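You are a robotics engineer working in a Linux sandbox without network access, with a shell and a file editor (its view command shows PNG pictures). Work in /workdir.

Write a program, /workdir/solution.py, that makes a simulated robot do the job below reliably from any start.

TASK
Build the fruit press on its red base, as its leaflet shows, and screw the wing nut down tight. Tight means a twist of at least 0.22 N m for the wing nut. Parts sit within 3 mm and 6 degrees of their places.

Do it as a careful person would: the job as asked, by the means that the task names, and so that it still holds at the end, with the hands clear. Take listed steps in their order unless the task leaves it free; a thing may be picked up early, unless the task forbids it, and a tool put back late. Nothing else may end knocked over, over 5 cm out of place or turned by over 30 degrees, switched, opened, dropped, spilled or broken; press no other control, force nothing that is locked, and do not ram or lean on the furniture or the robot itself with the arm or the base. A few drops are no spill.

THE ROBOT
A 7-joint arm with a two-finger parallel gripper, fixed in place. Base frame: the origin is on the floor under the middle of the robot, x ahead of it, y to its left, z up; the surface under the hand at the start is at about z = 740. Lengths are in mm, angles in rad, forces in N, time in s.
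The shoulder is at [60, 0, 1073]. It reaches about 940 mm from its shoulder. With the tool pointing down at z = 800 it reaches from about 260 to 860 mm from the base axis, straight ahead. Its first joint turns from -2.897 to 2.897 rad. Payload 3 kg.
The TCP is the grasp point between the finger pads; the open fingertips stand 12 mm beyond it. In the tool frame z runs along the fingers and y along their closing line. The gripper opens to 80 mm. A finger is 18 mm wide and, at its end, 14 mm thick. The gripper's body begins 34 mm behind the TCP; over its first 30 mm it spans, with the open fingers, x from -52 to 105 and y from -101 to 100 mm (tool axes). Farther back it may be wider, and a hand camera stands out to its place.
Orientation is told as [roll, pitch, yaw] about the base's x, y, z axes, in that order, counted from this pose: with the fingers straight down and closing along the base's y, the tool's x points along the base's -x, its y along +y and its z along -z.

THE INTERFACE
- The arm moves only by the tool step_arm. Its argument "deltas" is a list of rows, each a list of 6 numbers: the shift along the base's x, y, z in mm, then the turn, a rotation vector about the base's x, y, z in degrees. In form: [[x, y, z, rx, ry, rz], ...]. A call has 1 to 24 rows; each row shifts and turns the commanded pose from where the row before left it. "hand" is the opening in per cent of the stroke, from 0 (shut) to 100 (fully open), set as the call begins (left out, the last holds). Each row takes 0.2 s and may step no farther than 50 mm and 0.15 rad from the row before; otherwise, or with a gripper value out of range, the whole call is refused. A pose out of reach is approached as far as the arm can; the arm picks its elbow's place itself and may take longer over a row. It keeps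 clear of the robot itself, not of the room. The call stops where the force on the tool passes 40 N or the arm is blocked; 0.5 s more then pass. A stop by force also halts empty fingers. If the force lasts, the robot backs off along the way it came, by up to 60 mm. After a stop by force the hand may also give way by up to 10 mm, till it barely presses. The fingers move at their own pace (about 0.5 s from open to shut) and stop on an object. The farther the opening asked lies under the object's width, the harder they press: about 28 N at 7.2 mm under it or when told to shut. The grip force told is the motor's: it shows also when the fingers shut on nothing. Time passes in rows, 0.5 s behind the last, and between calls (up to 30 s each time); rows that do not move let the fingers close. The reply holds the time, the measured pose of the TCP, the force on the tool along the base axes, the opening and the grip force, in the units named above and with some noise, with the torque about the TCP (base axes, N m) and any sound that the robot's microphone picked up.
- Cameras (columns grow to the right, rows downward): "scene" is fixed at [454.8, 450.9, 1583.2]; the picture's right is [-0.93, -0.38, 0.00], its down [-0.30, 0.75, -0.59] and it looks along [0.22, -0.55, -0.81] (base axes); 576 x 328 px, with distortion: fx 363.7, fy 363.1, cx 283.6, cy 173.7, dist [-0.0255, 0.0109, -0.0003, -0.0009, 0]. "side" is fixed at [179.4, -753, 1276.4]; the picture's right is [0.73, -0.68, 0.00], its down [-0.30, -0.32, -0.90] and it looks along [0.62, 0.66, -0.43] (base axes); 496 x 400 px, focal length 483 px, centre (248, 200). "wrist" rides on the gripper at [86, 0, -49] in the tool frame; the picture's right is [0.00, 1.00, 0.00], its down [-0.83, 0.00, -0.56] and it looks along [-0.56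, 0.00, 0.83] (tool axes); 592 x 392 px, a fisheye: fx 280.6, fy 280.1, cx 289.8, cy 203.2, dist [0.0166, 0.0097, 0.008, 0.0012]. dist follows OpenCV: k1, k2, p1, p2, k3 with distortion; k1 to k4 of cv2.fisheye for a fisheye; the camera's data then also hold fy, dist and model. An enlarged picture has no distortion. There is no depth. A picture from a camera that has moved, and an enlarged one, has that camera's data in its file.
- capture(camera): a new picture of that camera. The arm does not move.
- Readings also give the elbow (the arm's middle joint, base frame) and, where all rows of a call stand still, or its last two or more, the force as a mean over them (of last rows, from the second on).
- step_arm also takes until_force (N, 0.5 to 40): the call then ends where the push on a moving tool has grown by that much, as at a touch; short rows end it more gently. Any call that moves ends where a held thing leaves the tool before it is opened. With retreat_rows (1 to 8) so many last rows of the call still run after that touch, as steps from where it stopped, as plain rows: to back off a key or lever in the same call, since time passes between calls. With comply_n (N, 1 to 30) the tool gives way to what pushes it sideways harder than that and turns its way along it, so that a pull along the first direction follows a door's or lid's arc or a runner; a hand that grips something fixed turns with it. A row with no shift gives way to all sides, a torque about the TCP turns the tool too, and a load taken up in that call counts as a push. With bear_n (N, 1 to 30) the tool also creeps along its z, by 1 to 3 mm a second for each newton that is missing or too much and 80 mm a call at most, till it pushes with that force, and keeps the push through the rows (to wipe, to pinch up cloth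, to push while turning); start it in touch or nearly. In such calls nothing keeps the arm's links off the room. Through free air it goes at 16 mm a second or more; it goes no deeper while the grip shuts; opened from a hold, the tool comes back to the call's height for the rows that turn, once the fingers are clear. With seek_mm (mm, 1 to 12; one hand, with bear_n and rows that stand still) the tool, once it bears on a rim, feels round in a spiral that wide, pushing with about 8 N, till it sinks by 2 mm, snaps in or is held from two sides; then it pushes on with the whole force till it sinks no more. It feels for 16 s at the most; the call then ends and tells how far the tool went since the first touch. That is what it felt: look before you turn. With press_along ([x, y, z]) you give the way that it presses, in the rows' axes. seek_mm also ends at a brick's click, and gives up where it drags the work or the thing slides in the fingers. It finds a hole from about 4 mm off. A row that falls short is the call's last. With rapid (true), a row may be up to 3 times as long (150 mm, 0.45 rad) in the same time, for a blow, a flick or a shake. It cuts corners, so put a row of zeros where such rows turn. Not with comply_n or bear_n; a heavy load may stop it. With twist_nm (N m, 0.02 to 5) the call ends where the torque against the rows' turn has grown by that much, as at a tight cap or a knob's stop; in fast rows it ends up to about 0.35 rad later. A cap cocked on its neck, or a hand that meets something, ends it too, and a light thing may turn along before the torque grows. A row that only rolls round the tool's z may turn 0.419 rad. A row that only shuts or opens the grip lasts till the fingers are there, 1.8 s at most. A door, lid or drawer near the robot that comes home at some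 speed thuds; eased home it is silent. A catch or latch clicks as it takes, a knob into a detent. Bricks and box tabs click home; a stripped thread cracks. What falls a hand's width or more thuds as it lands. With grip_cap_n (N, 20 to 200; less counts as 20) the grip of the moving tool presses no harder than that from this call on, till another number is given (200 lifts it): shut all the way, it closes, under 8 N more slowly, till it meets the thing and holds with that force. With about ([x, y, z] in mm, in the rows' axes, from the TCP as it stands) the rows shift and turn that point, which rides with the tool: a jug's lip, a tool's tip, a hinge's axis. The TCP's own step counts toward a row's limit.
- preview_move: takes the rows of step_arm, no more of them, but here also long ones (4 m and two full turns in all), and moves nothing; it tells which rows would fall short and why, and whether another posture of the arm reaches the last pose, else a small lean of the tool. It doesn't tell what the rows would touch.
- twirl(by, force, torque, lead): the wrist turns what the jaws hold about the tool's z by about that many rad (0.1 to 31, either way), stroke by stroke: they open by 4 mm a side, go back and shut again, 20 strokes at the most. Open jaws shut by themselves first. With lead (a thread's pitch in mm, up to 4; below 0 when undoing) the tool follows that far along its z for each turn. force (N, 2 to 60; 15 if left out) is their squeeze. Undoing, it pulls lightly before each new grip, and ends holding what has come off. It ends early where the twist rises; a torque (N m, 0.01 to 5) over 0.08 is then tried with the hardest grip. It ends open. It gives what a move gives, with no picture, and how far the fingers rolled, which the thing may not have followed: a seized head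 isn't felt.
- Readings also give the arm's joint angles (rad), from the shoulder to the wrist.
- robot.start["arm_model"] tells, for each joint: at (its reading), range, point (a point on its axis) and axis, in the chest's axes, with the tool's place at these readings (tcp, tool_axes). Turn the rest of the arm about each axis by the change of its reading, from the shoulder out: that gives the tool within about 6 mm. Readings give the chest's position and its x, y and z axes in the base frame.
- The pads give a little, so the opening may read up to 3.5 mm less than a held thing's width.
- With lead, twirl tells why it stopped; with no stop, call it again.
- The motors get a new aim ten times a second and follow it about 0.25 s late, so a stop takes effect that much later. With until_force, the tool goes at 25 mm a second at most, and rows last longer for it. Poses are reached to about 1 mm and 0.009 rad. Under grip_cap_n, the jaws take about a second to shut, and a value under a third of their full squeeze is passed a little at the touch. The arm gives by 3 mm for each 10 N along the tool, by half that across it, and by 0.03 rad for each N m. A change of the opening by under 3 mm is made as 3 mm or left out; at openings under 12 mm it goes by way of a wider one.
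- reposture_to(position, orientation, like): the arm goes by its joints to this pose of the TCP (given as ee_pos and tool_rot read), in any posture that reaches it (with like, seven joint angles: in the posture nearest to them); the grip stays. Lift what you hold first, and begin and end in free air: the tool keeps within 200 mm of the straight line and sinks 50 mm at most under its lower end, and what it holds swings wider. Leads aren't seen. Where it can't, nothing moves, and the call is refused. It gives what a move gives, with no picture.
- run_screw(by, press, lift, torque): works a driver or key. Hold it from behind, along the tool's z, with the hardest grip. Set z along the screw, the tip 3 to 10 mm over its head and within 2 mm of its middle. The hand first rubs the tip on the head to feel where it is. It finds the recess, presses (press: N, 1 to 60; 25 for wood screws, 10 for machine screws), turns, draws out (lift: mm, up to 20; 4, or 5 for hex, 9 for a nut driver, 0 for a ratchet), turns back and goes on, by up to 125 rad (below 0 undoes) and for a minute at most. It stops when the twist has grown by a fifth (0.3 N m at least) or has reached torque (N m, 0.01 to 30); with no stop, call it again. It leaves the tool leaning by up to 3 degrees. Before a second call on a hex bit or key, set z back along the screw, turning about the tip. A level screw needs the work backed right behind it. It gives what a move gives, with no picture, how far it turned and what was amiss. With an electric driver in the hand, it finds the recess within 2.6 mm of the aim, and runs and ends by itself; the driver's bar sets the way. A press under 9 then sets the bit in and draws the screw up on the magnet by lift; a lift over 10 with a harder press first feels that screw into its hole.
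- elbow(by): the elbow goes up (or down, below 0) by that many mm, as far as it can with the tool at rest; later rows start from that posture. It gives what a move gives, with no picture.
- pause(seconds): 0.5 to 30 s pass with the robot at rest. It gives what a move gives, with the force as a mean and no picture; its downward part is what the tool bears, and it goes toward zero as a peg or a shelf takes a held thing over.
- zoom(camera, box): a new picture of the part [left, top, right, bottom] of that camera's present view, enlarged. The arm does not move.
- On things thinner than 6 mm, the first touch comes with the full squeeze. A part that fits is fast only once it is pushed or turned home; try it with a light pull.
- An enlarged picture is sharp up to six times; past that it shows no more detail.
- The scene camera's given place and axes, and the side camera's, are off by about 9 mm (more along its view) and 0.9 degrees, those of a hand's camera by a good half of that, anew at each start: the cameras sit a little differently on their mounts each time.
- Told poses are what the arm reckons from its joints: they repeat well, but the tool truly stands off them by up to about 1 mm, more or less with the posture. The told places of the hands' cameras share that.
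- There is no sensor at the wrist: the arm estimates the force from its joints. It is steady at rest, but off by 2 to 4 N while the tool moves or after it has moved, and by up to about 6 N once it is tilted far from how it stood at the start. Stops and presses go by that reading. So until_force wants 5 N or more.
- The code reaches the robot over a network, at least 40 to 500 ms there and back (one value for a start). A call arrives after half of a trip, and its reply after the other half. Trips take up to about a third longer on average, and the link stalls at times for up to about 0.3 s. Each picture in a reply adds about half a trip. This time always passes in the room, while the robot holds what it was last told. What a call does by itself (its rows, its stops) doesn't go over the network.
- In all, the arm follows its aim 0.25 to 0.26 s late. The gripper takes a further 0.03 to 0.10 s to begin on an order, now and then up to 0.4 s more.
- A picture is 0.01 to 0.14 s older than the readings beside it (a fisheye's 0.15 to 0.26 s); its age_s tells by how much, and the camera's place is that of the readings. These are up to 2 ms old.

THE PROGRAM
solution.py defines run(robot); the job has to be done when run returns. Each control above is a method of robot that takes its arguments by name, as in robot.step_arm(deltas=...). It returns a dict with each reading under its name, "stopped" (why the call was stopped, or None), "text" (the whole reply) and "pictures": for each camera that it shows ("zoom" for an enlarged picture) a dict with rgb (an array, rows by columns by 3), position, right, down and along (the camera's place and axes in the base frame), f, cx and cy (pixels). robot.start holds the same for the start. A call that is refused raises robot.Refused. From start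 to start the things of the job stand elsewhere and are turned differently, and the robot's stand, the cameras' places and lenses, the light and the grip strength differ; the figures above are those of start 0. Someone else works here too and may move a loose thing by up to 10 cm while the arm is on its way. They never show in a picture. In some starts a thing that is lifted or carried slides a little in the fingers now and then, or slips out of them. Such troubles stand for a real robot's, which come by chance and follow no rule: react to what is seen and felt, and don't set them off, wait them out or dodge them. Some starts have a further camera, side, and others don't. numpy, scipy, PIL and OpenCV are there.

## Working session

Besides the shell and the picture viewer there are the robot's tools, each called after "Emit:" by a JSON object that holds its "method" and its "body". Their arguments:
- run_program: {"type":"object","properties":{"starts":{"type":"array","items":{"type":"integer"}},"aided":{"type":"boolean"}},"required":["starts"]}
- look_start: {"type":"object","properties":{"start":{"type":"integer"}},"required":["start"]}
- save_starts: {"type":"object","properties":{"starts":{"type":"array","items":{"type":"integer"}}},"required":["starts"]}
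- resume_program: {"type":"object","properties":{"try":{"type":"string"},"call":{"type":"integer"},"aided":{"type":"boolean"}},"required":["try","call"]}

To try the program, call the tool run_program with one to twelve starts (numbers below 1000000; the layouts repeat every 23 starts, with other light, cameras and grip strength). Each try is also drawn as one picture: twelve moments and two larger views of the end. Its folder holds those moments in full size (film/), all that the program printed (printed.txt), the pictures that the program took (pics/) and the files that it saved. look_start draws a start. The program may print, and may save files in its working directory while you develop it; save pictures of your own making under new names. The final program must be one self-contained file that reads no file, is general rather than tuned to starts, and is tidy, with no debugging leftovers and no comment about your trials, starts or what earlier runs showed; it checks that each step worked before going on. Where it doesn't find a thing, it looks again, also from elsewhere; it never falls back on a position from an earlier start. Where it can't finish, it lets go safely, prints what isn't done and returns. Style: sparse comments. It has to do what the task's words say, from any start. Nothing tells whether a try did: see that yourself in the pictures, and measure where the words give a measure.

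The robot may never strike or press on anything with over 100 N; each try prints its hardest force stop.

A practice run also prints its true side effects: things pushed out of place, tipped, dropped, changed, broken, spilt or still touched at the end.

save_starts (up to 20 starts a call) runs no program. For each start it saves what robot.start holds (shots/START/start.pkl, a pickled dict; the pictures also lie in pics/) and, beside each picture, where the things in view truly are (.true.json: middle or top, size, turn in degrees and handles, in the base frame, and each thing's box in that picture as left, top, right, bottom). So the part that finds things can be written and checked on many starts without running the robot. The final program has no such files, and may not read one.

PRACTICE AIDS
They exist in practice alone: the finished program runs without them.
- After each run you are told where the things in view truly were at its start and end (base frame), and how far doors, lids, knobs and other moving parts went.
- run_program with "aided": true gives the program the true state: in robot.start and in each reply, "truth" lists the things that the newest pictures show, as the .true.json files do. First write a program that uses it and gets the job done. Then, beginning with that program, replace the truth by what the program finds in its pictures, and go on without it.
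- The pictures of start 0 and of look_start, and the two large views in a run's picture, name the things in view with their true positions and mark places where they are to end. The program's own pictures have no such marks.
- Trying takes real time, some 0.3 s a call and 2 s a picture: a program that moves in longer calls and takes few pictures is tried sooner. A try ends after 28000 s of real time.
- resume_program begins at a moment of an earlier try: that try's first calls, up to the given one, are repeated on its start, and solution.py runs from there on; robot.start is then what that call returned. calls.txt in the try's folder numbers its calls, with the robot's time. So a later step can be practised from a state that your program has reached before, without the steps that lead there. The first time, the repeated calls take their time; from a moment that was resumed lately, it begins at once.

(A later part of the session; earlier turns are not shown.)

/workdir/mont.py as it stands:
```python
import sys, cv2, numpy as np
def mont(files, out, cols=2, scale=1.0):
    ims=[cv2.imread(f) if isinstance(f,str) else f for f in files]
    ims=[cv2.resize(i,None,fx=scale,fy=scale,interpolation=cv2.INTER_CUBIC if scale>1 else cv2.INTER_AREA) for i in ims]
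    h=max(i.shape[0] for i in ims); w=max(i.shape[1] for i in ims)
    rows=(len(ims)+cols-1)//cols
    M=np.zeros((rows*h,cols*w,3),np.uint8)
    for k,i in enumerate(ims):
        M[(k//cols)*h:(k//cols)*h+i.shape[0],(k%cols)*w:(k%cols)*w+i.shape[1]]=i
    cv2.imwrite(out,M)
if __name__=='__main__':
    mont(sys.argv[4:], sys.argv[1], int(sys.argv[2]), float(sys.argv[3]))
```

```bash
cd /workdir; cat > dev/exp_head.py <<'EOF'
import numpy as np, pickle, cv2
from scipy.spatial.transform import Rotation as Rot
np.set_printoptions(precision=2, suppress=True, linewidth=200)
R0 = np.diag([-1., 1., -1.])
CAM = np.array([86., 0, -49]); ALONG = np.array([-.5626, 0, .8267])
def down(yaw, pitch=0., roll=0.):
    return Rot.from_euler('xyz', [roll, pitch, yaw]).as_matrix() @ R0
def project(pic, P):
    R = np.array([pic['right'], pic['down'], pic['along']])
    q = (np.asarray(P, float) - pic['position']) @ R.T
    if pic.get('model') == 'fisheye':
        r = np.hypot(q[..., 0], q[..., 1]) + 1e-9; t = np.arctan2(r, q[..., 2]); k = pic['dist']
        s = t * (1 + k[0]*t**2 + k[1]*t**4 + k[2]*t**6 + k[3]*t**8) / r
    else: s = 1 / q[..., 2]
    return np.stack([pic['f']*s*q[..., 0] + pic['cx'], pic.get('fy', pic['f'])*s*q[..., 1] + pic['cy']], -1)
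KNOWN=('clock','ee_pos','tool_rot','contact_force','wrist_torque','opening','finger_force','joint angles','elbow','chest position','chest axes',"joints allow a turn about the tool's z of",'mean force')
class Arm:
    def __init__(s, robot):
        s.r = robot; s.take(robot.start); s.log = []; s.sync()
        s.lens = dict(f=280.6, fy=280.1, cx=289.8, cy=203.2, dist=[0.0166, 0.0097, 0.008, 0.0012], model='fisheye')
    def take(s, r):
        s.last = r
        if 'ee_pos' in r:
            s.p = np.array(r['ee_pos']); s.R = down(*r['tool_rot'][::-1]); s.state = r
            extra = [l for l in r['text'].split('\n') if l.split(':')[0] not in KNOWN]
            if extra: print('   NOTE', extra)
        return r
    def sync(s):
        q = s.state['joint angles']; e = s.state['tool_rot']; az = np.arctan2(s.p[1], s.p[0]-60) - q[6]
        s.cp = s.p.copy(); s.ca = np.array([az + (e[2] - az + np.pi) % (2*np.pi) - np.pi, e[1], e[0]])
    def go(s, p=None, ang=None, step=45., turn=.13, wait=0, **kw):
        p = s.cp if p is None else np.array(p, float)
        ang = s.ca if ang is None else np.array((list(np.atleast_1d(ang)) + [0, 0])[:3], float)
        n = int(max(1, np.ceil(np.linalg.norm(p - s.cp) / step), np.ceil(np.linalg.norm(ang - s.ca) / turn)))
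        Rs = [down(*(s.ca + (ang - s.ca) * i / n)) for i in range(n + 1)]
        rows = [list((p - s.cp) / n) + list(np.degrees(Rot.from_matrix(b @ a.T).as_rotvec())) for a, b in zip(Rs, Rs[1:])] + [[0.]*6]*wait
        p0 = s.cp; s.cp, s.ca = p, ang
        while rows:
            r = s.take(s.r.step_arm(deltas=rows[:24], **kw)); rows = rows[24:]
            if r['stopped'] and "row's line" in r['text'] and np.linalg.norm(p-p0)>.5 and n and np.allclose(Rs[0],Rs[-1]):
                d=(p-p0)/np.linalg.norm(p-p0); s.cp=p0+d*((s.p-p0)@d); break
            if r['stopped'] or 'short by' in r['text']:
                s.sync(); break
        print('go', np.round(p, 1), np.round(ang,2), 'err', np.round(s.p - p, 2), np.round(Rot.from_matrix(s.R @ down(*ang).T).as_rotvec()*1000, 0), 'F', r['contact_force'], r['wrist_torque'], 'op', r['opening'], r['finger_force'], 't', r['clock'])
        return r
    def z(s, z, **kw): return s.go([s.cp[0], s.cp[1], z], **kw)
    def over(s, p, ang, z=970, **kw):
        if s.cp[2]<z: s.z(z)
        s.go([p[0],p[1],z], ang, **kw)
    def hand(s, mm, wait=2, **kw): return s.go(hand=mm/.8, wait=wait, **kw)
    def cap(s, cam='wrist', tag=''):
        r = dict(s.take(s.r.capture(camera=cam))); r.update(p=s.p, R=s.R, tag=tag, opening=s.state['opening']); s.log.append(r); return r['pictures'][cam]
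    def zoom(s, box, cam='wrist', tag=''):
        r = dict(s.take(s.r.zoom(camera=cam, box=[float(b) for b in box]))); r.update(box=box, p=s.p, R=s.R, tag=tag, opening=s.state['opening']); s.log.append(r); return r['pictures']['zoom']
    def cam(s):
        c = dict(s.lens); c.update(position=s.p + s.R @ CAM, right=s.R[:, 1], along=s.R @ ALONG); c['down'] = np.cross(c['along'], c['right']); return c
    def zoom_at(s, P, rad, tag='', cam='wrist'):
        if cam=='wrist': c=s.cam(); W,H=592,392
        else:
            if not hasattr(s,cam): setattr(s,cam,s.r.start['pictures'].get(cam) or s.cap(cam))
            c=getattr(s,cam); H,W=c['rgb'].shape[:2]
        u = project(c, P); h = c['f'] * np.arctan(rad / np.linalg.norm(np.array(P) - c['position'])) * .9
        return s.zoom([max(0, u[0]-h), max(0, u[1]-h), min(W, u[0]+h), min(H, u[1]+h)], cam, tag=tag)
    def look(s, P, dist, ang, off=0.):
        R = down(*ang); a = R @ Rot.from_euler('y', off).apply(ALONG)
        return s.go(np.array(P) - a * dist - R @ CAM, ang, wait=1)
    def save(s, name): pickle.dump(s.log, open(name, 'wb'))
def run(robot):
    a = Arm(robot)
    try: main(a)
    finally: a.save('log.pkl')
def U(t): return np.array([np.cos(t),np.sin(t),0])
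EOF
cat dev/exp_head.py > solution.py; cat >> solution.py <<'EOF'
def main(a):
    B = np.array([611.06,-150.34,784.2])
    # hoop underside
    H=np.array([408.1,-99.4,0])
    a.over(H+[0,46.5,0],0,hand=50)
    a.z(770); a.z(754,step=8,until_force=8); a.hand(0); a.z(800,step=10); a.zoom_at(a.p+[0,-46,0],70,'hoop')
    a.z(1000); a.go([450,-200,1020],(-1.9,-1.0)); a.zoom_at(a.p,90,'hoop',cam='side')
    a.go([450,-200,1020],(0,0)); a.go([450,-200,1020],(1.24,1.0)); a.zoom_at(a.p,90,'hoop',cam='side')
    a.go([450,-200,1020],(0,0))
    a.over(H+[0,46.5,0],0); a.z(765); a.z(750,step=3,until_force=6); a.hand(40)
    # strainer
    S=np.array([380.2,-284.1,0])
    a.over(S,0,hand=50); a.z(775); a.z(756,step=8,until_force=8); a.hand(0); a.z(800,step=10); a.zoom_at(a.p+[0,0,-10],45,'strainer')
    a.over(B,0,z=950); a.z(925); a.zoom_at(a.p+[0,0,-15],45,'strainer')
    a.z(873,step=3,until_force=8); a.zoom_at(a.p+[0,0,-15],45,'strainer'); a.hand(30); a.z(960); a.zoom_at(B,70,'strainer')
    # staves
    K=np.array([663.9,111.1,0]); t=U(2.531); w=U(2.531+np.pi/2); yaw=2.531-np.pi
    for j,(pk,g) in enumerate([(5,18),(7,18),(6,8)]):
        P=K+23*t+w*38*(2-j)
        a.over(P+w*1,yaw,hand=26/.8); a.z(850); a.z(848); a.zoom_at(P+[0,0,831],40,'stave')
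        a.z(831+12-g,step=3,until_force=8); a.zoom_at(P+[0,0,831],40,'stave'); a.hand(0); a.z(860,step=6); a.z(970); a.zoom_at(a.p+[0,0,-40],55,'stave')
        th=pk*np.pi/5; Q=B+46*U(th)
        a.over(Q,th-np.pi,z=970); a.z(784+85+12-g+5); a.zoom_at(a.p+[0,0,-50],60,'stave')
        a.z(769+85+12-g if g>10 else 867.5,step=2,until_force=8); a.hand(26); a.z(900,step=10); a.z(970);  a.zoom_at(B+[0,0,30],70,'stave')
EOF
```

```text
(no output)
```

Emit:
{"method": "run_program", "body": {"starts": [1]}}

```text
start 1: the program ran to its end; ended at 148 s after 88 calls; force stops 0; side effects: none; picture: runs/007_start1/film.png
truly, at the start (base frame, mm): oak stave middle [688.0, 187.0, 788.0], turned 145.0 degrees; oak stave middle [666.0, 156.0, 788.0], turned 145.0 degrees; oak stave middle [644.0, 124.0, 788.0], turned 145.0 degrees; oak stave middle [622.0, 93.0, 788.0], turned 145.0 degrees; oak stave middle [600.0, 62.0, 788.0], turned 145.0 degrees; oak stave middle [726.0, 160.0, 788.0], turned 145.0 degrees; oak stave middle [704.0, 129.0, 788.0], turned 145.0 degrees; oak stave middle [682.0, 98.0, 788.0], turned 145.0 degrees; oak stave middle [660.0, 67.0, 788.0], turned 145.0 degrees; oak stave middle [638.0, 36.0, 788.0], turned 145.0 degrees; strainer plate middle [379.0, -283.0, 748.0], turned -81.0 degrees; pressing plate middle [558.0, -309.0, 753.0], turned -76.0 degrees; pressing block middle [655.0, -457.0, 752.0], turned -127.0 degrees; pressing block middle [717.0, -210.0, 752.0], turned -154.0 degrees; thrust collar middle [518.0, -473.0, 744.0], turned -103.0 degrees; top hoop middle [407.0, -99.0, 746.0], turned 172.0 degrees
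truly, at the end (base frame, mm): oak stave middle [688.0, 187.0, 788.0], turned 145.0 degrees; oak stave middle [666.0, 156.0, 788.0], turned 145.0 degrees; oak stave middle [573.0, -177.0, 812.0], turned -144.0 degrees; oak stave middle [578.0, -241.0, 770.0], turned 68.0 degrees; oak stave middle [564.0, -150.0, 812.0], turned -180.0 degrees; oak stave middle [726.0, 160.0, 788.0], turned 145.0 degrees; oak stave middle [704.0, 129.0, 788.0], turned 145.0 degrees; oak stave middle [682.0, 98.0, 788.0], turned 145.0 degrees; oak stave middle [660.0, 67.0, 788.0], turned 145.0 degrees; oak stave middle [638.0, 36.0, 788.0], turned 145.0 degrees; strainer plate middle [610.0, -150.0, 778.0], turned -83.0 degrees; pressing plate middle [558.0, -309.0, 753.0], turned -76.0 degrees; pressing block middle [655.0, -457.0, 752.0], turned -127.0 degrees; pressing block middle [717.0, -210.0, 752.0], turned -154.0 degrees; thrust collar middle [518.0, -473.0, 744.0], turned -103.0 degrees; top hoop middle [408.0, -99.0, 746.0], turned 173.0 degrees
n the tool changed by as much as was asked; the commanded pose now lies on the row's line, as far along as the tool got"]
go [ 596.8 -194.1  848. ] [1.26 0.   0.  ] err [ 0.15 -3.81  7.5 ] [ 3. -5. -9.] F [-0.8, -3.0, 0.5] [0.15, 0.03, 0.03] op 21.2 22.8 t 114.4
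go [ 596.8 -194.1  855.5] [1.26 0.   0.  ] err [ 0.45 -1.01 -0.1 ] [0. 0. 0.] F [0.9, -0.1, -0.7] [-0.01, 0.07, -0.06] op 26.4 0.1 t 115.9
go [ 596.8 -194.1  900. ] [1.26 0.   0.  ] err [ 0.05 -0.71  0.2 ] [-1.  0.  0.] F [2.0, 0.4, -1.5] [0.03, 0.14, -0.15] op 26.4 0.1 t 117.8
go [ 596.8 -194.1  970. ] [1.26 0.   0.  ] err [ 0.25 -0.81 -0.1 ] [-0.  2.  0.] F [1.4, 0.0, -2.3] [0.08, 0.14, -0.1] op 26.4 0.0 t 119.1
go [644.5 123.5 970. ] [-0.61  0.    0.  ] err [ 0.62 -0.67 -0.2 ] [-2.  2. -7.] F [1.2, -1.9, -0.6] [0.09, 0.07, -0.07] op 26.4 0.0 t 123.7
go [644.5 123.5 850. ] [-0.61  0.    0.  ] err [ 1.12 -0.17 -0.5 ] [-2.  1. -2.] F [0.7, -0.9, -0.4] [0.17, 0.12, 0.01] op 26.4 0.1 t 125.2
go [644.5 123.5 848. ] [-0.61  0.    0.  ] err [ 0.82 -0.27 -0.5 ] [-2.  1. -2.] F [0.2, 0.3, 0.4] [-0.03, 0.1, 0.02] op 26.4 0.1 t 126.3
go [644.5 123.5 835. ] [-0.61  0.    0.  ] err [ 1.02 -0.37 -0.1 ] [-2.  1. -2.] F [0.5, -0.7, -0.7] [0.1, 0.08, 0.23] op 26.4 0.1 t 128.9
go [644.5 123.5 835. ] [-0.61  0.    0.  ] err [ 0.92 -0.47 -0.2 ] [-2.  1. -2.] F [0.4, -0.8, -0.6] [0.09, 0.08, 0.24] op 21.2 22.9 t 131.3
go [644.5 123.5 860. ] [-0.61  0.    0.  ] err [ 1.02 -0.37 -0.3 ] [-2.  1. -2.] F [0.9, -0.2, -2.2] [0.12, 0.12, -0.02] op 21.2 23.1 t 133.2
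go [644.5 123.5 970. ] [-0.61  0.    0.  ] err [ 0.42 -0.27  0.  ] [-2.  1. -2.] F [1.1, 0.9, -1.3] [-0.02, 0.0, -0.01] op 21.2 23.0 t 134.7
go [ 573.8 -177.4  970. ] [0.63 0.   0.  ] err [ 0.75 -1.02 -0.8 ] [-2. -2. -8.] F [1.0, 1.4, -1.7] [-0.1, 0.01, 0.0] op 21.2 22.9 t 138.2
go [ 573.8 -177.4  878. ] [0.63 0.   0.  ] err [ 0.95 -1.02 -0.4 ] [-4. -3.  1.] F [0.2, 0.1, -1.0] [0.05, 0.17, 0.17] op 21.2 22.5 t 139.8
go [ 573.8 -177.4  867.5] [0.63 0.   0.  ] err [ 1.25 -0.22  0.4 ] [-3. -2.  1.] F [0.2, 0.8, 2.4] [-0.01, 0.2, 0.18] op 21.2 23.0 t 142.5
go [ 573.8 -177.4  867.5] [0.63 0.   0.  ] err [ 0.85 -0.62  0.5 ] [ 1. -2. -0.] F [0.5, -0.4, 2.3] [0.27, 0.15, -0.01] op 26.4 0.0 t 144.2
go [ 573.8 -177.4  900. ] [0.63 0.   0.  ] err [ 0.65 -0.72 -1.1 ] [-3. -2. -0.] F [0.7, 0.6, -2.2] [0.09, 0.13, -0.13] op 26.4 0.0 t 145.9
go [ 573.8 -177.4  970. ] [0.63 0.   0.  ] err [ 0.05 -0.52 -0.6 ] [-3. -2. -0.] F [0.1, 0.2, -2.8] [0.0, 0.08, -0.07] op 26.4 0.1 t 147.3
```

```bash
cd /workdir; d=$(ls -d runs/* | tail -1); echo $d; cat $d/printed.txt | cut -c1-170 | grep -B1 -A1 -E "NOTE|[0-9]{2}\.[0-9] t" | head -90; python3 mont.py pics/m1.png 4 0.7 $(ls $d/pics/*zoom.png | head -12)
```

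```text
runs/007_start1
go [408.1 -52.9 754. ] [0. 0. 0.] err [ 0.  -0.7 -0.4] [ 0. -2.  0.] F [-1.2, -1.2, -0.8] [0.13, -0.15, 0.13] op 40.0 0.1 t 5.0
go [408.1 -52.9 754. ] [0. 0. 0.] err [-0.1 -0.6 -0.4] [ 0. -2.  0.] F [-0.7, -1.0, -1.0] [0.15, -0.11, 0.12] op 19.8 23.6 t 6.7
go [408.1 -52.9 800. ] [0. 0. 0.] err [-0.4  0.1 -0.2] [ 2. -2.  0.] F [0.3, 0.7, -2.7] [-0.01, 0.09, 0.05] op 19.8 22.8 t 8.6
go [ 408.1  -52.9 1000. ] [0. 0. 0.] err [-0.3 -0.5 -0.4] [2. 0. 0.] F [0.1, 0.2, -3.5] [0.01, 0.0, -0.04] op 19.8 23.0 t 11.2
go [ 450. -200. 1020.] [-1.9 -1.   0. ] err [ 0.5 -1.2  0.5] [ 2. -4.  0.] F [1.0, 2.1, -1.0] [0.02, 0.06, -0.05] op 19.8 23.1 t 15.5
go [ 450. -200. 1020.] [0. 0. 0.] err [ 0.8 -1.   0.6] [ 2.  3. -4.] F [0.4, -0.3, -3.1] [0.22, -0.02, 0.16] op 19.8 23.2 t 20.5
go [ 450. -200. 1020.] [1.24 1.   0.  ] err [ 0.6 -0.9  0.1] [-3.  4. -3.] F [0.8, 2.4, -0.2] [0.01, -0.14, 0.12] op 19.8 22.9 t 24.1
go [ 450. -200. 1020.] [0. 0. 0.] err [ 0.1 -1.   0.8] [-2. -2. -0.] F [0.8, 1.1, -4.2] [0.05, 0.05, 0.03] op 19.8 22.9 t 28.2
go [408.1 -52.9 970. ] [0. 0. 0.] err [ 0.  -0.8 -0.1] [-2.  0.  0.] F [0.9, -1.2, -1.7] [0.31, 0.04, -0.09] op 19.8 23.1 t 29.9
go [408.1 -52.9 765. ] [0. 0. 0.] err [ 0.3 -1.1 -0.1] [-2. -0.  2.] F [0.5, 0.2, -1.7] [-0.05, -0.08, 0.15] op 19.8 23.2 t 31.8
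   NOTE ["stopped in row 5: the force on the tool changed by as much as was asked; the commanded pose now lies on the row's line, as far along as the tool got"]
go [408.1 -52.9 750. ] [0. 0. 0.] err [ 0.3 -0.2  3.6] [-3. -0.  2.] F [-0.4, -0.7, -0.1] [0.02, -0.32, -0.08] op 19.8 23.0 t 33.9
go [408.1 -52.9 753.6] [0. 0. 0.] err [ 0.3 -0.2  0. ] [-3. -0.  2.] F [-0.5, -0.7, -0.3] [0.01, -0.24, -0.06] op 39.8 0.0 t 35.6
--
go [ 380.2 -284.1  756. ] [0. 0. 0.] err [ 0.1 -1.   0.2] [-4. -0.  2.] F [0.3, -0.3, 0.3] [0.08, 0.1, 0.07] op 39.8 0.0 t 43.5
go [ 380.2 -284.1  756. ] [0. 0. 0.] err [ 0.  -0.9  0.3] [-3. -1.  1.] F [0.1, -0.7, 0.4] [0.11, 0.06, 0.05] op 21.4 23.2 t 45.1
go [ 380.2 -284.1  800. ] [0. 0. 0.] err [ 0.  -0.1  0.2] [ 2.  3. -0.] F [0.1, 0.7, -2.2] [0.01, -0.17, 0.0] op 21.4 22.7 t 47.1
go [ 380.2 -284.1  950. ] [0. 0. 0.] err [-0.7 -0.5 -0.7] [ 3.  5. -0.] F [-0.2, 1.0, -1.6] [0.03, -0.1, 0.12] op 21.4 23.1 t 49.4
go [ 611.1 -150.3  950. ] [0. 0. 0.] err [-0.46 -1.16  0.9 ] [0. 2. 0.] F [1.0, 0.6, -2.4] [-0.08, 0.16, -0.01] op 21.4 23.2 t 52.3
go [ 611.1 -150.3  925. ] [0. 0. 0.] err [ 0.34 -0.56 -0.3 ] [-2.  1.  0.] F [1.9, 0.3, -2.6] [-0.01, 0.12, 0.04] op 21.4 23.1 t 54.1
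go [ 611.1 -150.3  873. ] [0. 0. 0.] err [ 0.44 -0.26 -0.2 ] [-2.  1.  0.] F [0.7, -0.9, -1.4] [0.15, 0.07, 0.17] op 21.4 23.1 t 59.2
   NOTE ['heard: thud']
go [ 611.1 -150.3  873. ] [0. 0. 0.] err [ 0.44 -0.26  0.  ] [-2.  1.  0.] F [0.6, -0.9, -0.5] [0.16, 0.06, 0.18] op 30.4 0.1 t 61.6
--
go [600.9  61.2 825. ] [-0.61  0.    0.  ] err [ 0.99 -0.3   0.1 ] [-3. -0.  5.] F [0.2, -0.5, 0.5] [0.05, -0.18, -0.03] op 26.4 0.1 t 72.3
go [600.9  61.2 825. ] [-0.61  0.    0.  ] err [ 0.69 -0.3   0.1 ] [-2.  1.  5.] F [0.2, -0.2, -0.2] [0.04, -0.17, -0.03] op 21.6 23.4 t 74.6
go [600.9  61.2 860. ] [-0.61  0.    0.  ] err [ 0.19 -0.4  -0.3 ] [-2.  1.  5.] F [-0.5, 0.8, -2.7] [0.12, -0.13, -0.2] op 21.6 22.6 t 76.7
go [600.9  61.2 970. ] [-0.61  0.    0.  ] err [-0.51 -0.2  -0.8 ] [-3.  2.  5.] F [1.7, 0.0, -2.8] [-0.05, -0.07, 0.0] op 21.6 23.2 t 78.2
go [ 565.1 -150.3  970. ] [0. 0. 0.] err [ 0.24 -0.86  0.  ] [ 3. -0. -3.] F [1.4, 0.4, -3.2] [-0.09, 0.19, -0.07] op 21.6 22.7 t 80.8
go [ 565.1 -150.3  868. ] [0. 0. 0.] err [ 0.34 -0.36  0.2 ] [ 0.  0. -3.] F [2.0, 0.4, -1.7] [-0.06, 0.19, 0.03] op 21.6 22.9 t 82.3
   NOTE ["stopped in row 9: the force on the tool changed by as much as was asked; the commanded pose now lies on the row's line, as far along as the tool got"]
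go [ 565.1 -150.3  848. ] [0. 0. 0.] err [ 1.04 -0.66  7.5 ] [ 2. -0. -3.] F [0.6, -0.6, -0.6] [0.09, -0.08, 0.07] op 21.6 22.7 t 85.5
go [ 565.1 -150.3  855.5] [0. 0. 0.] err [ 0.54 -0.36  0.1 ] [ 2. -0. -3.] F [1.2, -0.8, -1.1] [0.12, -0.02, 0.07] op 25.6 0.2 t 87.1
--
go [622.7  92.3 825. ] [-0.61  0.    0.  ] err [ 0.1  -0.73 -0.3 ] [-1.  3.  5.] F [0.1, 0.5, -0.5] [0.01, -0.11, 0.02] op 25.6 0.1 t 98.8
go [622.7  92.3 825. ] [-0.61  0.    0.  ] err [ 0.2  -0.83  0.  ] [-0.  3.  5.] F [0.3, 1.1, -0.2] [-0.04, -0.1, 0.02] op 21.6 23.4 t 101.2
go [622.7  92.3 860. ] [-0.61  0.    0.  ] err [ 0.   -0.13 -0.7 ] [-1.  3.  5.] F [0.7, 0.0, -1.1] [0.15, 0.12, -0.11] op 21.6 23.2 t 103.4
go [622.7  92.3 970. ] [-0.61  0.    0.  ] err [-0.1  -1.03 -1.2 ] [-1.  4.  3.] F [0.7, -0.2, -2.0] [-0.03, 0.19, 0.02] op 21.6 22.5 t 104.9
go [ 596.8 -194.1  970. ] [1.26 0.   0.  ] err [ 0.45 -1.31  0.1 ] [0. 7. 3.] F [-0.4, 0.1, 1.3] [0.03, 0.12, 0.08] op 21.6 22.5 t 109.4
go [ 596.8 -194.1  868. ] [1.26 0.   0.  ] err [ 0.05 -3.71  0.1 ] [-2.  3. -6.] F [-2.2, -6.0, 0.0] [0.13, -0.09, 0.1] op 21.6 23.2 t 110.9
   NOTE ["stopped in row 10: the force on the tool changed by as much as was asked; the commanded pose now lies on the row's line, as far along as the tool got"]
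go [ 596.8 -194.1  848. ] [1.26 0.   0.  ] err [ 0.15 -3.81  7.5 ] [ 3. -5. -9.] F [-0.8, -3.0, 0.5] [0.15, 0.03, 0.03] op 21.2 22.8 t 114.4
go [ 596.8 -194.1  855.5] [1.26 0.   0.  ] err [ 0.45 -1.01 -0.1 ] [0. 0. 0.] F [0.9, -0.1, -0.7] [-0.01, 0.07, -0.06] op 26.4 0.1 t 115.9
--
go [644.5 123.5 835. ] [-0.61  0.    0.  ] err [ 1.02 -0.37 -0.1 ] [-2.  1. -2.] F [0.5, -0.7, -0.7] [0.1, 0.08, 0.23] op 26.4 0.1 t 128.9
go [644.5 123.5 835. ] [-0.61  0.    0.  ] err [ 0.92 -0.47 -0.2 ] [-2.  1. -2.] F [0.4, -0.8, -0.6] [0.09, 0.08, 0.24] op 21.2 22.9 t 131.3
go [644.5 123.5 860. ] [-0.61  0.    0.  ] err [ 1.02 -0.37 -0.3 ] [-2.  1. -2.] F [0.9, -0.2, -2.2] [0.12, 0.12, -0.02] op 21.2 23.1 t 133.2
go [644.5 123.5 970. ] [-0.61  0.    0.  ] err [ 0.42 -0.27  0.  ] [-2.  1. -2.] F [1.1, 0.9, -1.3] [-0.02, 0.0, -0.01] op 21.2 23.0 t 134.7
go [ 573.8 -177.4  970. ] [0.63 0.   0.  ] err [ 0.75 -1.02 -0.8 ] [-2. -2. -8.] F [1.0, 1.4, -1.7] [-0.1, 0.01, 0.0] op 21.2 22.9 t 138.2
go [ 573.8 -177.4  878. ] [0.63 0.   0.  ] err [ 0.95 -1.02 -0.4 ] [-4. -3.  1.] F [0.2, 0.1, -1.0] [0.05, 0.17, 0.17] op 21.2 22.5 t 139.8
go [ 573.8 -177.4  867.5] [0.63 0.   0.  ] err [ 1.25 -0.22  0.4 ] [-3. -2.  1.] F [0.2, 0.8, 2.4] [-0.01, 0.2, 0.18] op 21.2 23.0 t 142.5
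go [ 573.8 -177.4  867.5] [0.63 0.   0.  ] err [ 0.85 -0.62  0.5 ] [ 1. -2. -0.] F [0.5, -0.4, 2.3] [0.27, 0.15, -0.01] op 26.4 0.0 t 144.2
```

View /workdir/pics/m1.png

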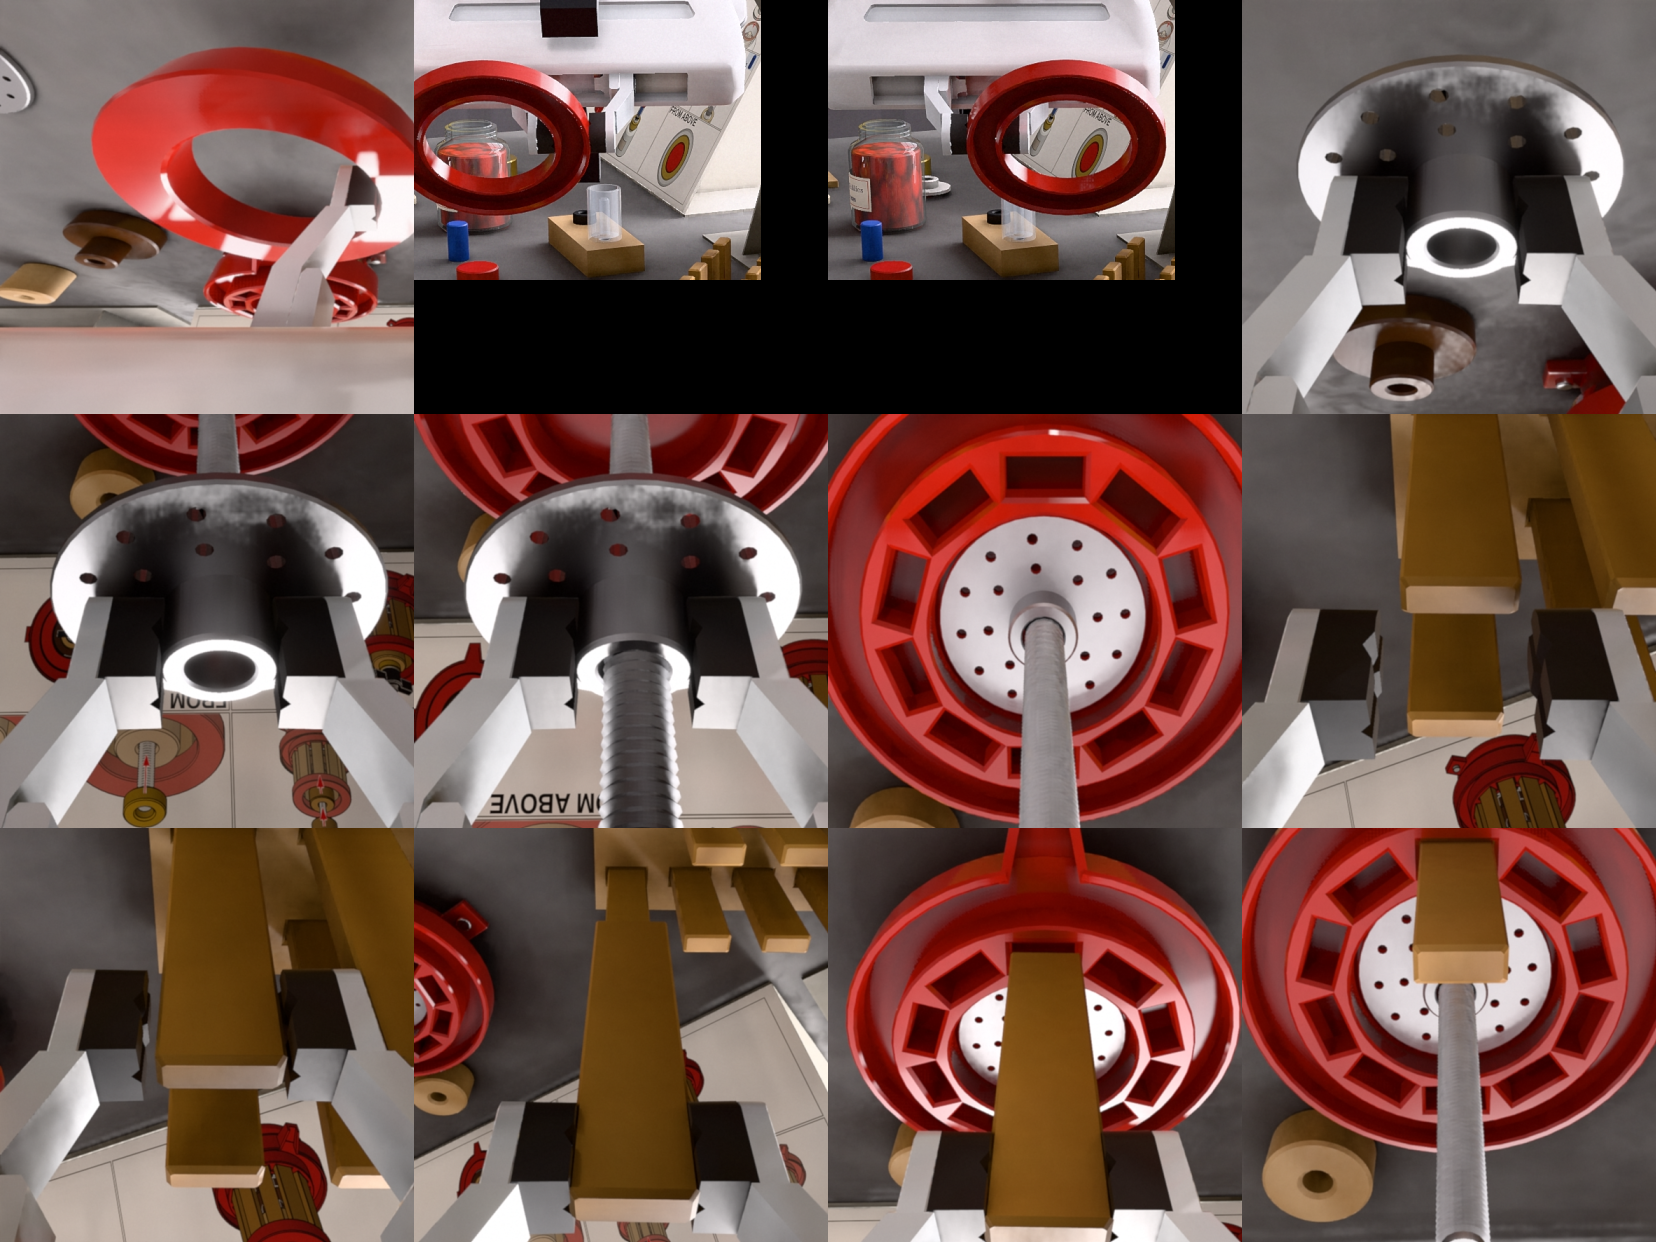

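```bash
cd /workdir; d=runs/007_start1; python3 mont.py pics/m1.png 5 0.6 $(ls $d/pics/*zoom.png | tail -10)
```

```text
(no output)
```

View /workdir/pics/m1.png

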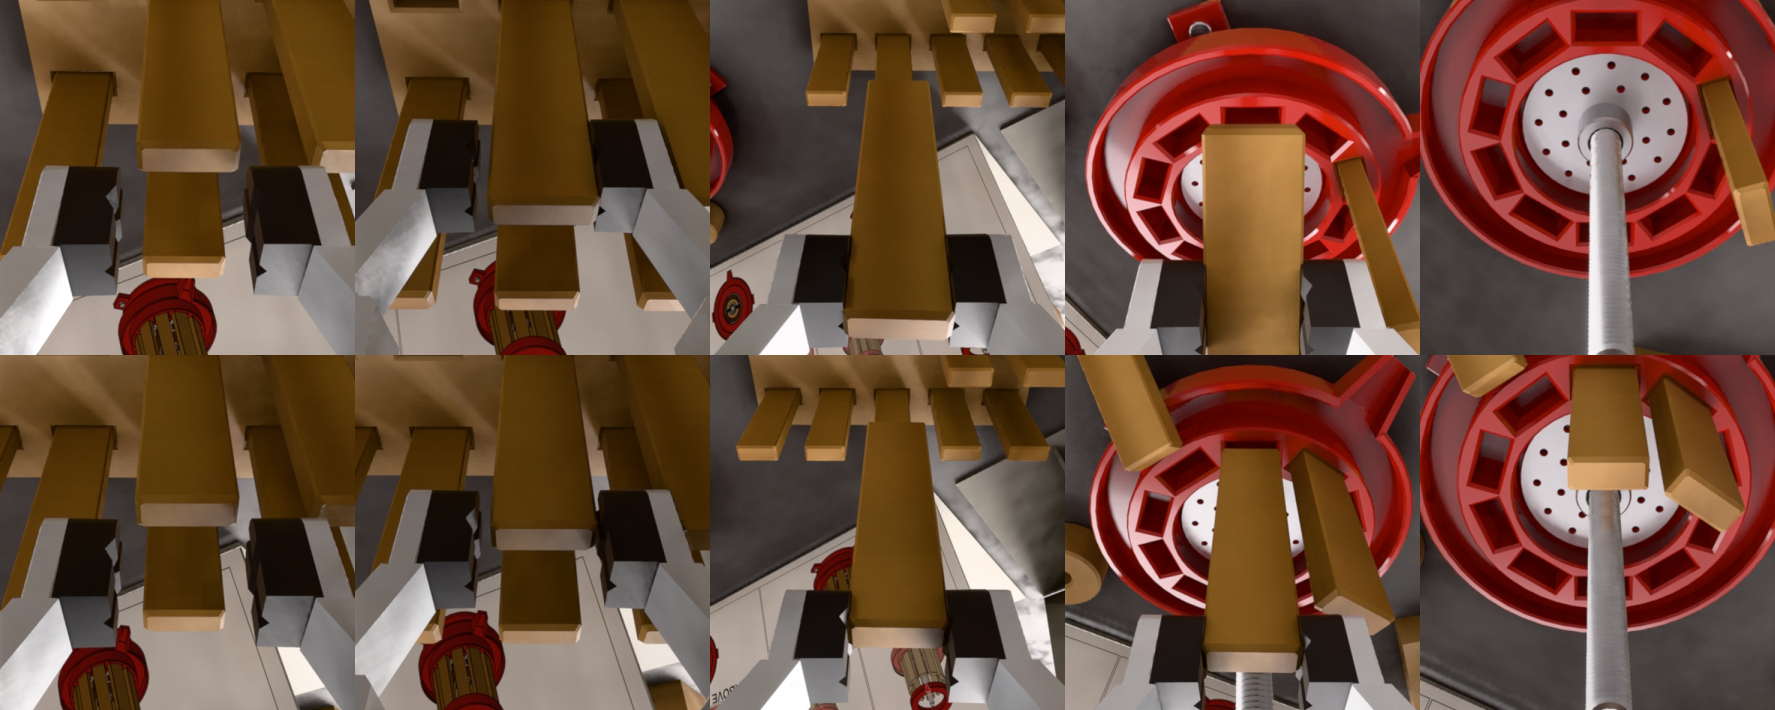

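```bash
cd /workdir; cat dev/exp_head.py > solution.py; cat >> solution.py <<'EOF'
def main(a):
    B = np.array([611.06,-150.34,784.2])
    def ring(P,zg,op,name,yaw=0):
        a.over(P,yaw,hand=op/.8); a.z(zg+25); a.z(zg,step=8,until_force=8); a.hand(0); a.z(800,step=10)
        a.over(B,0,z=960); a.z(930); a.zoom_at(a.p+[0,0,-10],45,name)
        a.z(873,step=3,until_force=8); a.hand(a.state['opening']+5); a.z(960); a.zoom_at(B+[0,0,50],70,name)
    ring([380.2,-284.1],756,40,'strainer')
    K=np.array([663.9,111.1,0]); t=U(2.531); w=U(2.531+np.pi/2); yaw=2.531-np.pi
    for n,pk in enumerate([5,7,9,1,3,4,6,8,0,2]):
        g=14 if n<5 else 9; j=n%5
        P=K+(23 if n<5 else -23)*t+w*38*(2-j)
        a.over(P+w*1,yaw,hand=26/.8); a.z(850)
        a.z(831+12-g,step=3,until_force=8); a.hand(0); a.z(860,step=6); a.z(1010)
        th=pk*np.pi/5; Q=B+46*U(th); y=(th-np.pi+2.1)%(2*np.pi)-2.1
        if y>3.2: y-=np.pi
        a.over(Q,y,z=1010); a.z(784+85+12-g+5); a.zoom_at(a.p+[0,0,-35],62,'stave')
        a.z(857 if g>10 else 867.5,step=2,until_force=8); a.hand(26); a.z(900,step=10)
    ring([558.7,-309.5],765,50,'plate')
    H=np.array([408.1,-99.4,0])
    a.over(H+[0,46.5,0],0,hand=50)
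    a.z(775); a.z(757,step=8,until_force=8); a.hand(0); a.z(800,step=10)
    a.over(B+[0,46.5,0],0,z=960); a.z(930); a.zoom_at(a.p+[0,-46,0],80,'hoop'); a.z(870,step=3,until_force=8); a.zoom_at(a.p+[0,-46,0],80,'hoop'); a.hand(24); a.z(960); a.over(B,0,hand=100); a.zoom_at(B+[0,0,70],70,'hoop')
    a.z(890); a.z(869,step=2,until_force=8)
    ring([655.9,-457.5],758,70,'block')
    a.over([717.8,-210.5],0,hand=100); a.cap(tag='b2')
    a.over([717.8,-210.5],(-.5,.0),hand=70/.8); a.go(None,(-.5,-.0))
EOF
```

```text
(no output)
```

Emit:
{"method": "run_program", "body": {"starts": [1]}}

```text
start 1: the program ran to its end; ended at 376 s after 199 calls; force stops 0; side effects: none; picture: runs/008_start1/film.png
truly, at the start (base frame, mm): oak stave middle [688.0, 187.0, 788.0], turned 145.0 degrees; oak stave middle [666.0, 156.0, 788.0], turned 145.0 degrees; oak stave middle [644.0, 124.0, 788.0], turned 145.0 degrees; oak stave middle [622.0, 93.0, 788.0], turned 145.0 degrees; oak stave middle [600.0, 62.0, 788.0], turned 145.0 degrees; oak stave middle [726.0, 160.0, 788.0], turned 145.0 degrees; oak stave middle [704.0, 129.0, 788.0], turned 145.0 degrees; oak stave middle [682.0, 98.0, 788.0], turned 145.0 degrees; oak stave middle [660.0, 67.0, 788.0], turned 145.0 degrees; oak stave middle [638.0, 36.0, 788.0], turned 145.0 degrees; strainer plate middle [379.0, -283.0, 748.0], turned -81.0 degrees; pressing plate middle [558.0, -309.0, 753.0], turned -76.0 degrees; pressing block middle [655.0, -457.0, 752.0], turned -127.0 degrees; pressing block middle [717.0, -210.0, 752.0], turned -154.0 degrees; thrust collar middle [518.0, -473.0, 744.0], turned -103.0 degrees; top hoop middle [407.0, -99.0, 746.0], turned 172.0 degrees
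truly, at the end (base frame, mm): oak stave middle [592.0, -106.0, 813.0], turned 108.0 degrees; oak stave middle [667.0, 157.0, 788.0], turned 145.0 degrees; oak stave middle [645.0, 125.0, 788.0], turned 145.0 degrees; oak stave middle [593.0, -193.0, 813.0], turned -108.0 degrees; oak stave middle [564.0, -150.0, 812.0], turned 180.0 degrees; oak stave middle [618.0, -122.0, 817.0], turned 72.0 degrees; oak stave middle [705.0, 130.0, 788.0], turned 145.0 degrees; oak stave middle [683.0, 99.0, 788.0], turned 145.0 degrees; oak stave middle [661.0, 68.0, 788.0], turned 145.0 degrees; oak stave middle [639.0, 37.0, 788.0], turned 145.0 degrees; strainer plate middle [611.0, -150.0, 778.0], turned -81.0 degrees; pressing plate middle [610.0, -150.0, 869.0], turned -76.0 degrees; pressing block middle [610.0, -150.0, 894.0], turned -127.0 degrees; pressing block middle [717.0, -210.0, 752.0], turned -154.0 degrees; thrust collar middle [518.0, -473.0, 744.0], turned -103.0 degrees; top hoop middle [607.0, -149.0, 849.0], turned 170.0 degrees
.44 1.64 0.  ] [-1.  2.  2.] F [0.5, 0.4, -1.0] [-0.03, -0.05, 0.15] op 80.0 0.1 t 340.9
go [ 611.1 -150.3  869. ] [0. 0. 0.] err [4.84 1.64 1.  ] [-1. -0.  2.] F [2.0, -1.0, 0.9] [0.08, 0.15, 0.22] op 80.0 0.0 t 344.0
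go [ 611.1 -150.3  970. ] [0. 0. 0.] err [3.94 2.04 0.3 ] [-1. -0.  2.] F [1.5, -0.1, -2.5] [0.15, 0.14, -0.07] op 80.0 0.0 t 345.5
go [ 655.9 -457.5  970. ] [0. 0. 0.] err [5.4 2.  0.7] [-1. -0.  2.] F [-0.2, 0.7, -0.8] [-0.02, -0.09, -0.05] op 70.0 0.2 t 348.6
go [ 655.9 -457.5  783. ] [0. 0. 0.] err [4.3 1.7 0.3] [-1. -0.  2.] F [-0.2, 0.4, 0.7] [-0.05, -0.07, 0.03] op 70.0 0.1 t 351.3
go [ 655.9 -457.5  758. ] [0. 0. 0.] err [3.9 0.9 0.5] [-1. -0.  2.] F [-0.3, 1.7, 0.1] [-0.18, -0.04, 0.08] op 70.0 0.0 t 353.4
go [ 655.9 -457.5  758. ] [0. 0. 0.] err [3.8 1.  0.2] [-1. -0.  2.] F [-0.3, 1.7, 0.2] [-0.18, -0.06, 0.08] op 47.2 22.5 t 355.1
go [ 655.9 -457.5  800. ] [0. 0. 0.] err [4.6 1.7 0.4] [-1. -0.  2.] F [1.3, -0.3, -2.1] [0.03, 0.06, -0.11] op 47.2 22.9 t 357.0
go [ 655.9 -457.5  960. ] [0. 0. 0.] err [4.2 1.3 1.2] [-1.  2.  2.] F [0.0, 0.0, -2.4] [0.22, -0.2, -0.04] op 47.2 23.3 t 358.8
go [ 611.1 -150.3  960. ] [0. 0. 0.] err [3.24 1.34 0.  ] [-1. -0.  2.] F [0.7, -1.1, 0.1] [0.16, 0.02, -0.03] op 47.2 23.2 t 361.1
go [ 611.1 -150.3  930. ] [0. 0. 0.] err [4.04 1.14 0.6 ] [-1. -0.  2.] F [0.9, 0.4, -0.4] [0.02, -0.22, -0.03] op 47.2 22.9 t 362.3
   NOTE ["stopped in row 13: the force on the tool changed by as much as was asked; the commanded pose now lies on the row's line, as far along as the tool got"]
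go [ 611.1 -150.3  873. ] [0. 0. 0.] err [ 4.44  1.14 27.8 ] [-1. -0.  2.] F [-0.6, 0.8, 1.4] [-0.01, -0.22, -0.06] op 47.2 22.8 t 366.4
go [ 611.1 -150.3  900.8] [0. 0. 0.] err [4.44 1.24 0.  ] [-1. -0.  2.] F [-0.1, 0.8, 0.5] [-0.03, -0.2, -0.05] op 52.0 0.2 t 367.9
go [ 611.1 -150.3  960. ] [0. 0. 0.] err [ 4.14  1.84 -0.3 ] [-1. -0.  2.] F [0.3, 0.3, -2.6] [0.0, 0.04, -0.02] op 52.0 0.0 t 369.2
go [ 611.1 -150.3  970. ] [0. 0. 0.] err [ 4.34  1.74 -0.3 ] [-1. -0.  4.] F [0.0, 0.9, -1.9] [0.09, -0.02, 0.08] op 52.0 0.0 t 370.9
go [ 717.8 -210.5  970. ] [0. 0. 0.] err [ 4.4  1.2 -0.4] [-0.  3.  2.] F [0.6, 1.4, -0.4] [-0.17, 0.06, -0.15] op 80.0 0.0 t 372.4
go [ 717.8 -210.5  970. ] [-0.5  0.   0. ] err [ 4.5  1.5 -0.2] [ 1. -3. -6.] F [-0.3, -0.1, -0.4] [0.2, -0.15, 0.18] op 70.0 0.1 t 374.8
go [ 717.8 -210.5  970. ] [-0.5 -0.   0. ] err [ 4.5  1.4 -0.1] [ 1. -3. -1.] F [-0.4, -0.2, -0.7] [0.2, -0.15, 0.16] op 70.0 0.1 t 375.9
```

```bash
cd /workdir; d=$(ls -d runs/* | tail -1); echo $d; cat $d/printed.txt | cut -c1-170 | grep -A1 -E "NOTE" | grep -v '^--' | cut -c1-150; python3 mont.py pics/m1.png 5 0.6 $(ls $d/pics/*zoom.png | tail -20)
```

```text
runs/008_start1
   NOTE ["stopped in row 5: the force on the tool changed by as much as was asked; the commanded pose now lies on the row's line, as far along as the 
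go [644.5 123.5 829. ] [-0.61  0.    0.  ] err [ 1.92  0.33 14.5 ] [ 7. -5. -0.] F [1.2, 0.2, 0.1] [0.04, 0.03, 0.02] op 26.4 0.1 t 81.5
   NOTE ["stopped in row 5: the force on the tool changed by as much as was asked; the commanded pose now lies on the row's line, as far along as the 
go [666.3 154.6 829. ] [-0.61  0.    0.  ] err [ 2.23  2.2  14.5 ] [ 2.  1. -0.] F [-0.3, -0.8, -0.3] [0.19, -0.01, 0.02] op 26.0 0.1 t 113.5
   NOTE ["stopped in row 7: the force on the tool changed by as much as was asked; the commanded pose now lies on the row's line, as far along as the 
go [ 596.8 -106.6  857. ] [-1.26  0.    0.  ] err [1.85 1.09 8.7 ] [0. 0. 2.] F [0.7, -0.3, 0.7] [0.13, -0.03, 0.12] op 21.6 23.2 t 150.5
   NOTE ["stopped in row 6: the force on the tool changed by as much as was asked; the commanded pose now lies on the row's line, as far along as the 
go [638.6  34.8 834. ] [-0.61  0.    0.  ] err [2.9  1.17 9.6 ] [ 2. -1. -1.] F [0.6, -1.7, 0.6] [0.23, 0.01, -0.06] op 26.4 0.1 t 160.8
   NOTE ["stopped in row 6: the force on the tool changed by as much as was asked; the commanded pose now lies on the row's line, as far along as the 
go [660.4  66.  834. ] [-0.61  0.    0.  ] err [3.32 2.04 9.5 ] [ 3. -2. -0.] F [0.6, -0.9, -0.1] [0.11, -0.07, 0.01] op 26.0 0.1 t 183.4
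   NOTE ["stopped in row 6: the force on the tool changed by as much as was asked; the commanded pose now lies on the row's line, as far along as the 
go [682.2  97.1 834. ] [-0.61  0.    0.  ] err [1.53 2.11 9.3 ] [ 4. -3.  4.] F [-0.7, -0.6, 0.7] [0.08, -0.14, 0.05] op 25.8 0.1 t 207.2
   NOTE ["stopped in row 6: the force on the tool changed by as much as was asked; the commanded pose now lies on the row's line, as far along as the 
go [704.  128.2 834. ] [-0.61  0.    0.  ] err [2.14 1.07 9.2 ] [ 0.  0. -0.] F [1.8, -0.3, 0.1] [-0.06, 0.07, -0.05] op 26.0 0.1 t 235.9
   NOTE ["stopped in row 5: the force on the tool changed by as much as was asked; the commanded pose now lies on the row's line, as far along as the 
go [ 625.3 -106.6  867.5] [-1.88  0.    0.  ] err [3.33 1.49 4.2 ] [1. 2. 3.] F [1.1, 1.2, -1.0] [-0.04, 0.1, 0.06] op 21.2 22.8 t 281.4
   NOTE ["stopped in row 19: the force on the tool changed by as much as was asked; the commanded pose now lies on the row's line, as far along as the
go [ 611.1 -150.3  873. ] [0. 0. 0.] err [4.54 0.54 8.8 ] [ 4.  2. -1.] F [0.1, -1.8, 2.5] [0.13, 0.01, 0.12] op 28.8 23.3 t 306.9
   NOTE ["stopped in row 19: the force on the tool changed by as much as was asked; the commanded pose now lies on the row's line, as far along as the
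go [ 611.1 -103.8  870. ] [0. 0. 0.] err [ 3.84  0.74 10.8 ] [-5. -0.  2.] F [-0.2, -0.2, 1.0] [-0.01, 0.08, 0.07] op 20.2 23.2 t 333.0
   NOTE ["stopped in row 13: the force on the tool changed by as much as was asked; the commanded pose now lies on the row's line, as far along as the
go [ 611.1 -150.3  873. ] [0. 0. 0.] err [ 4.44  1.14 27.8 ] [-1. -0.  2.] F [-0.6, 0.8, 1.4] [-0.01, -0.22, -0.06] op 47.2 22.8 t 366.4
```

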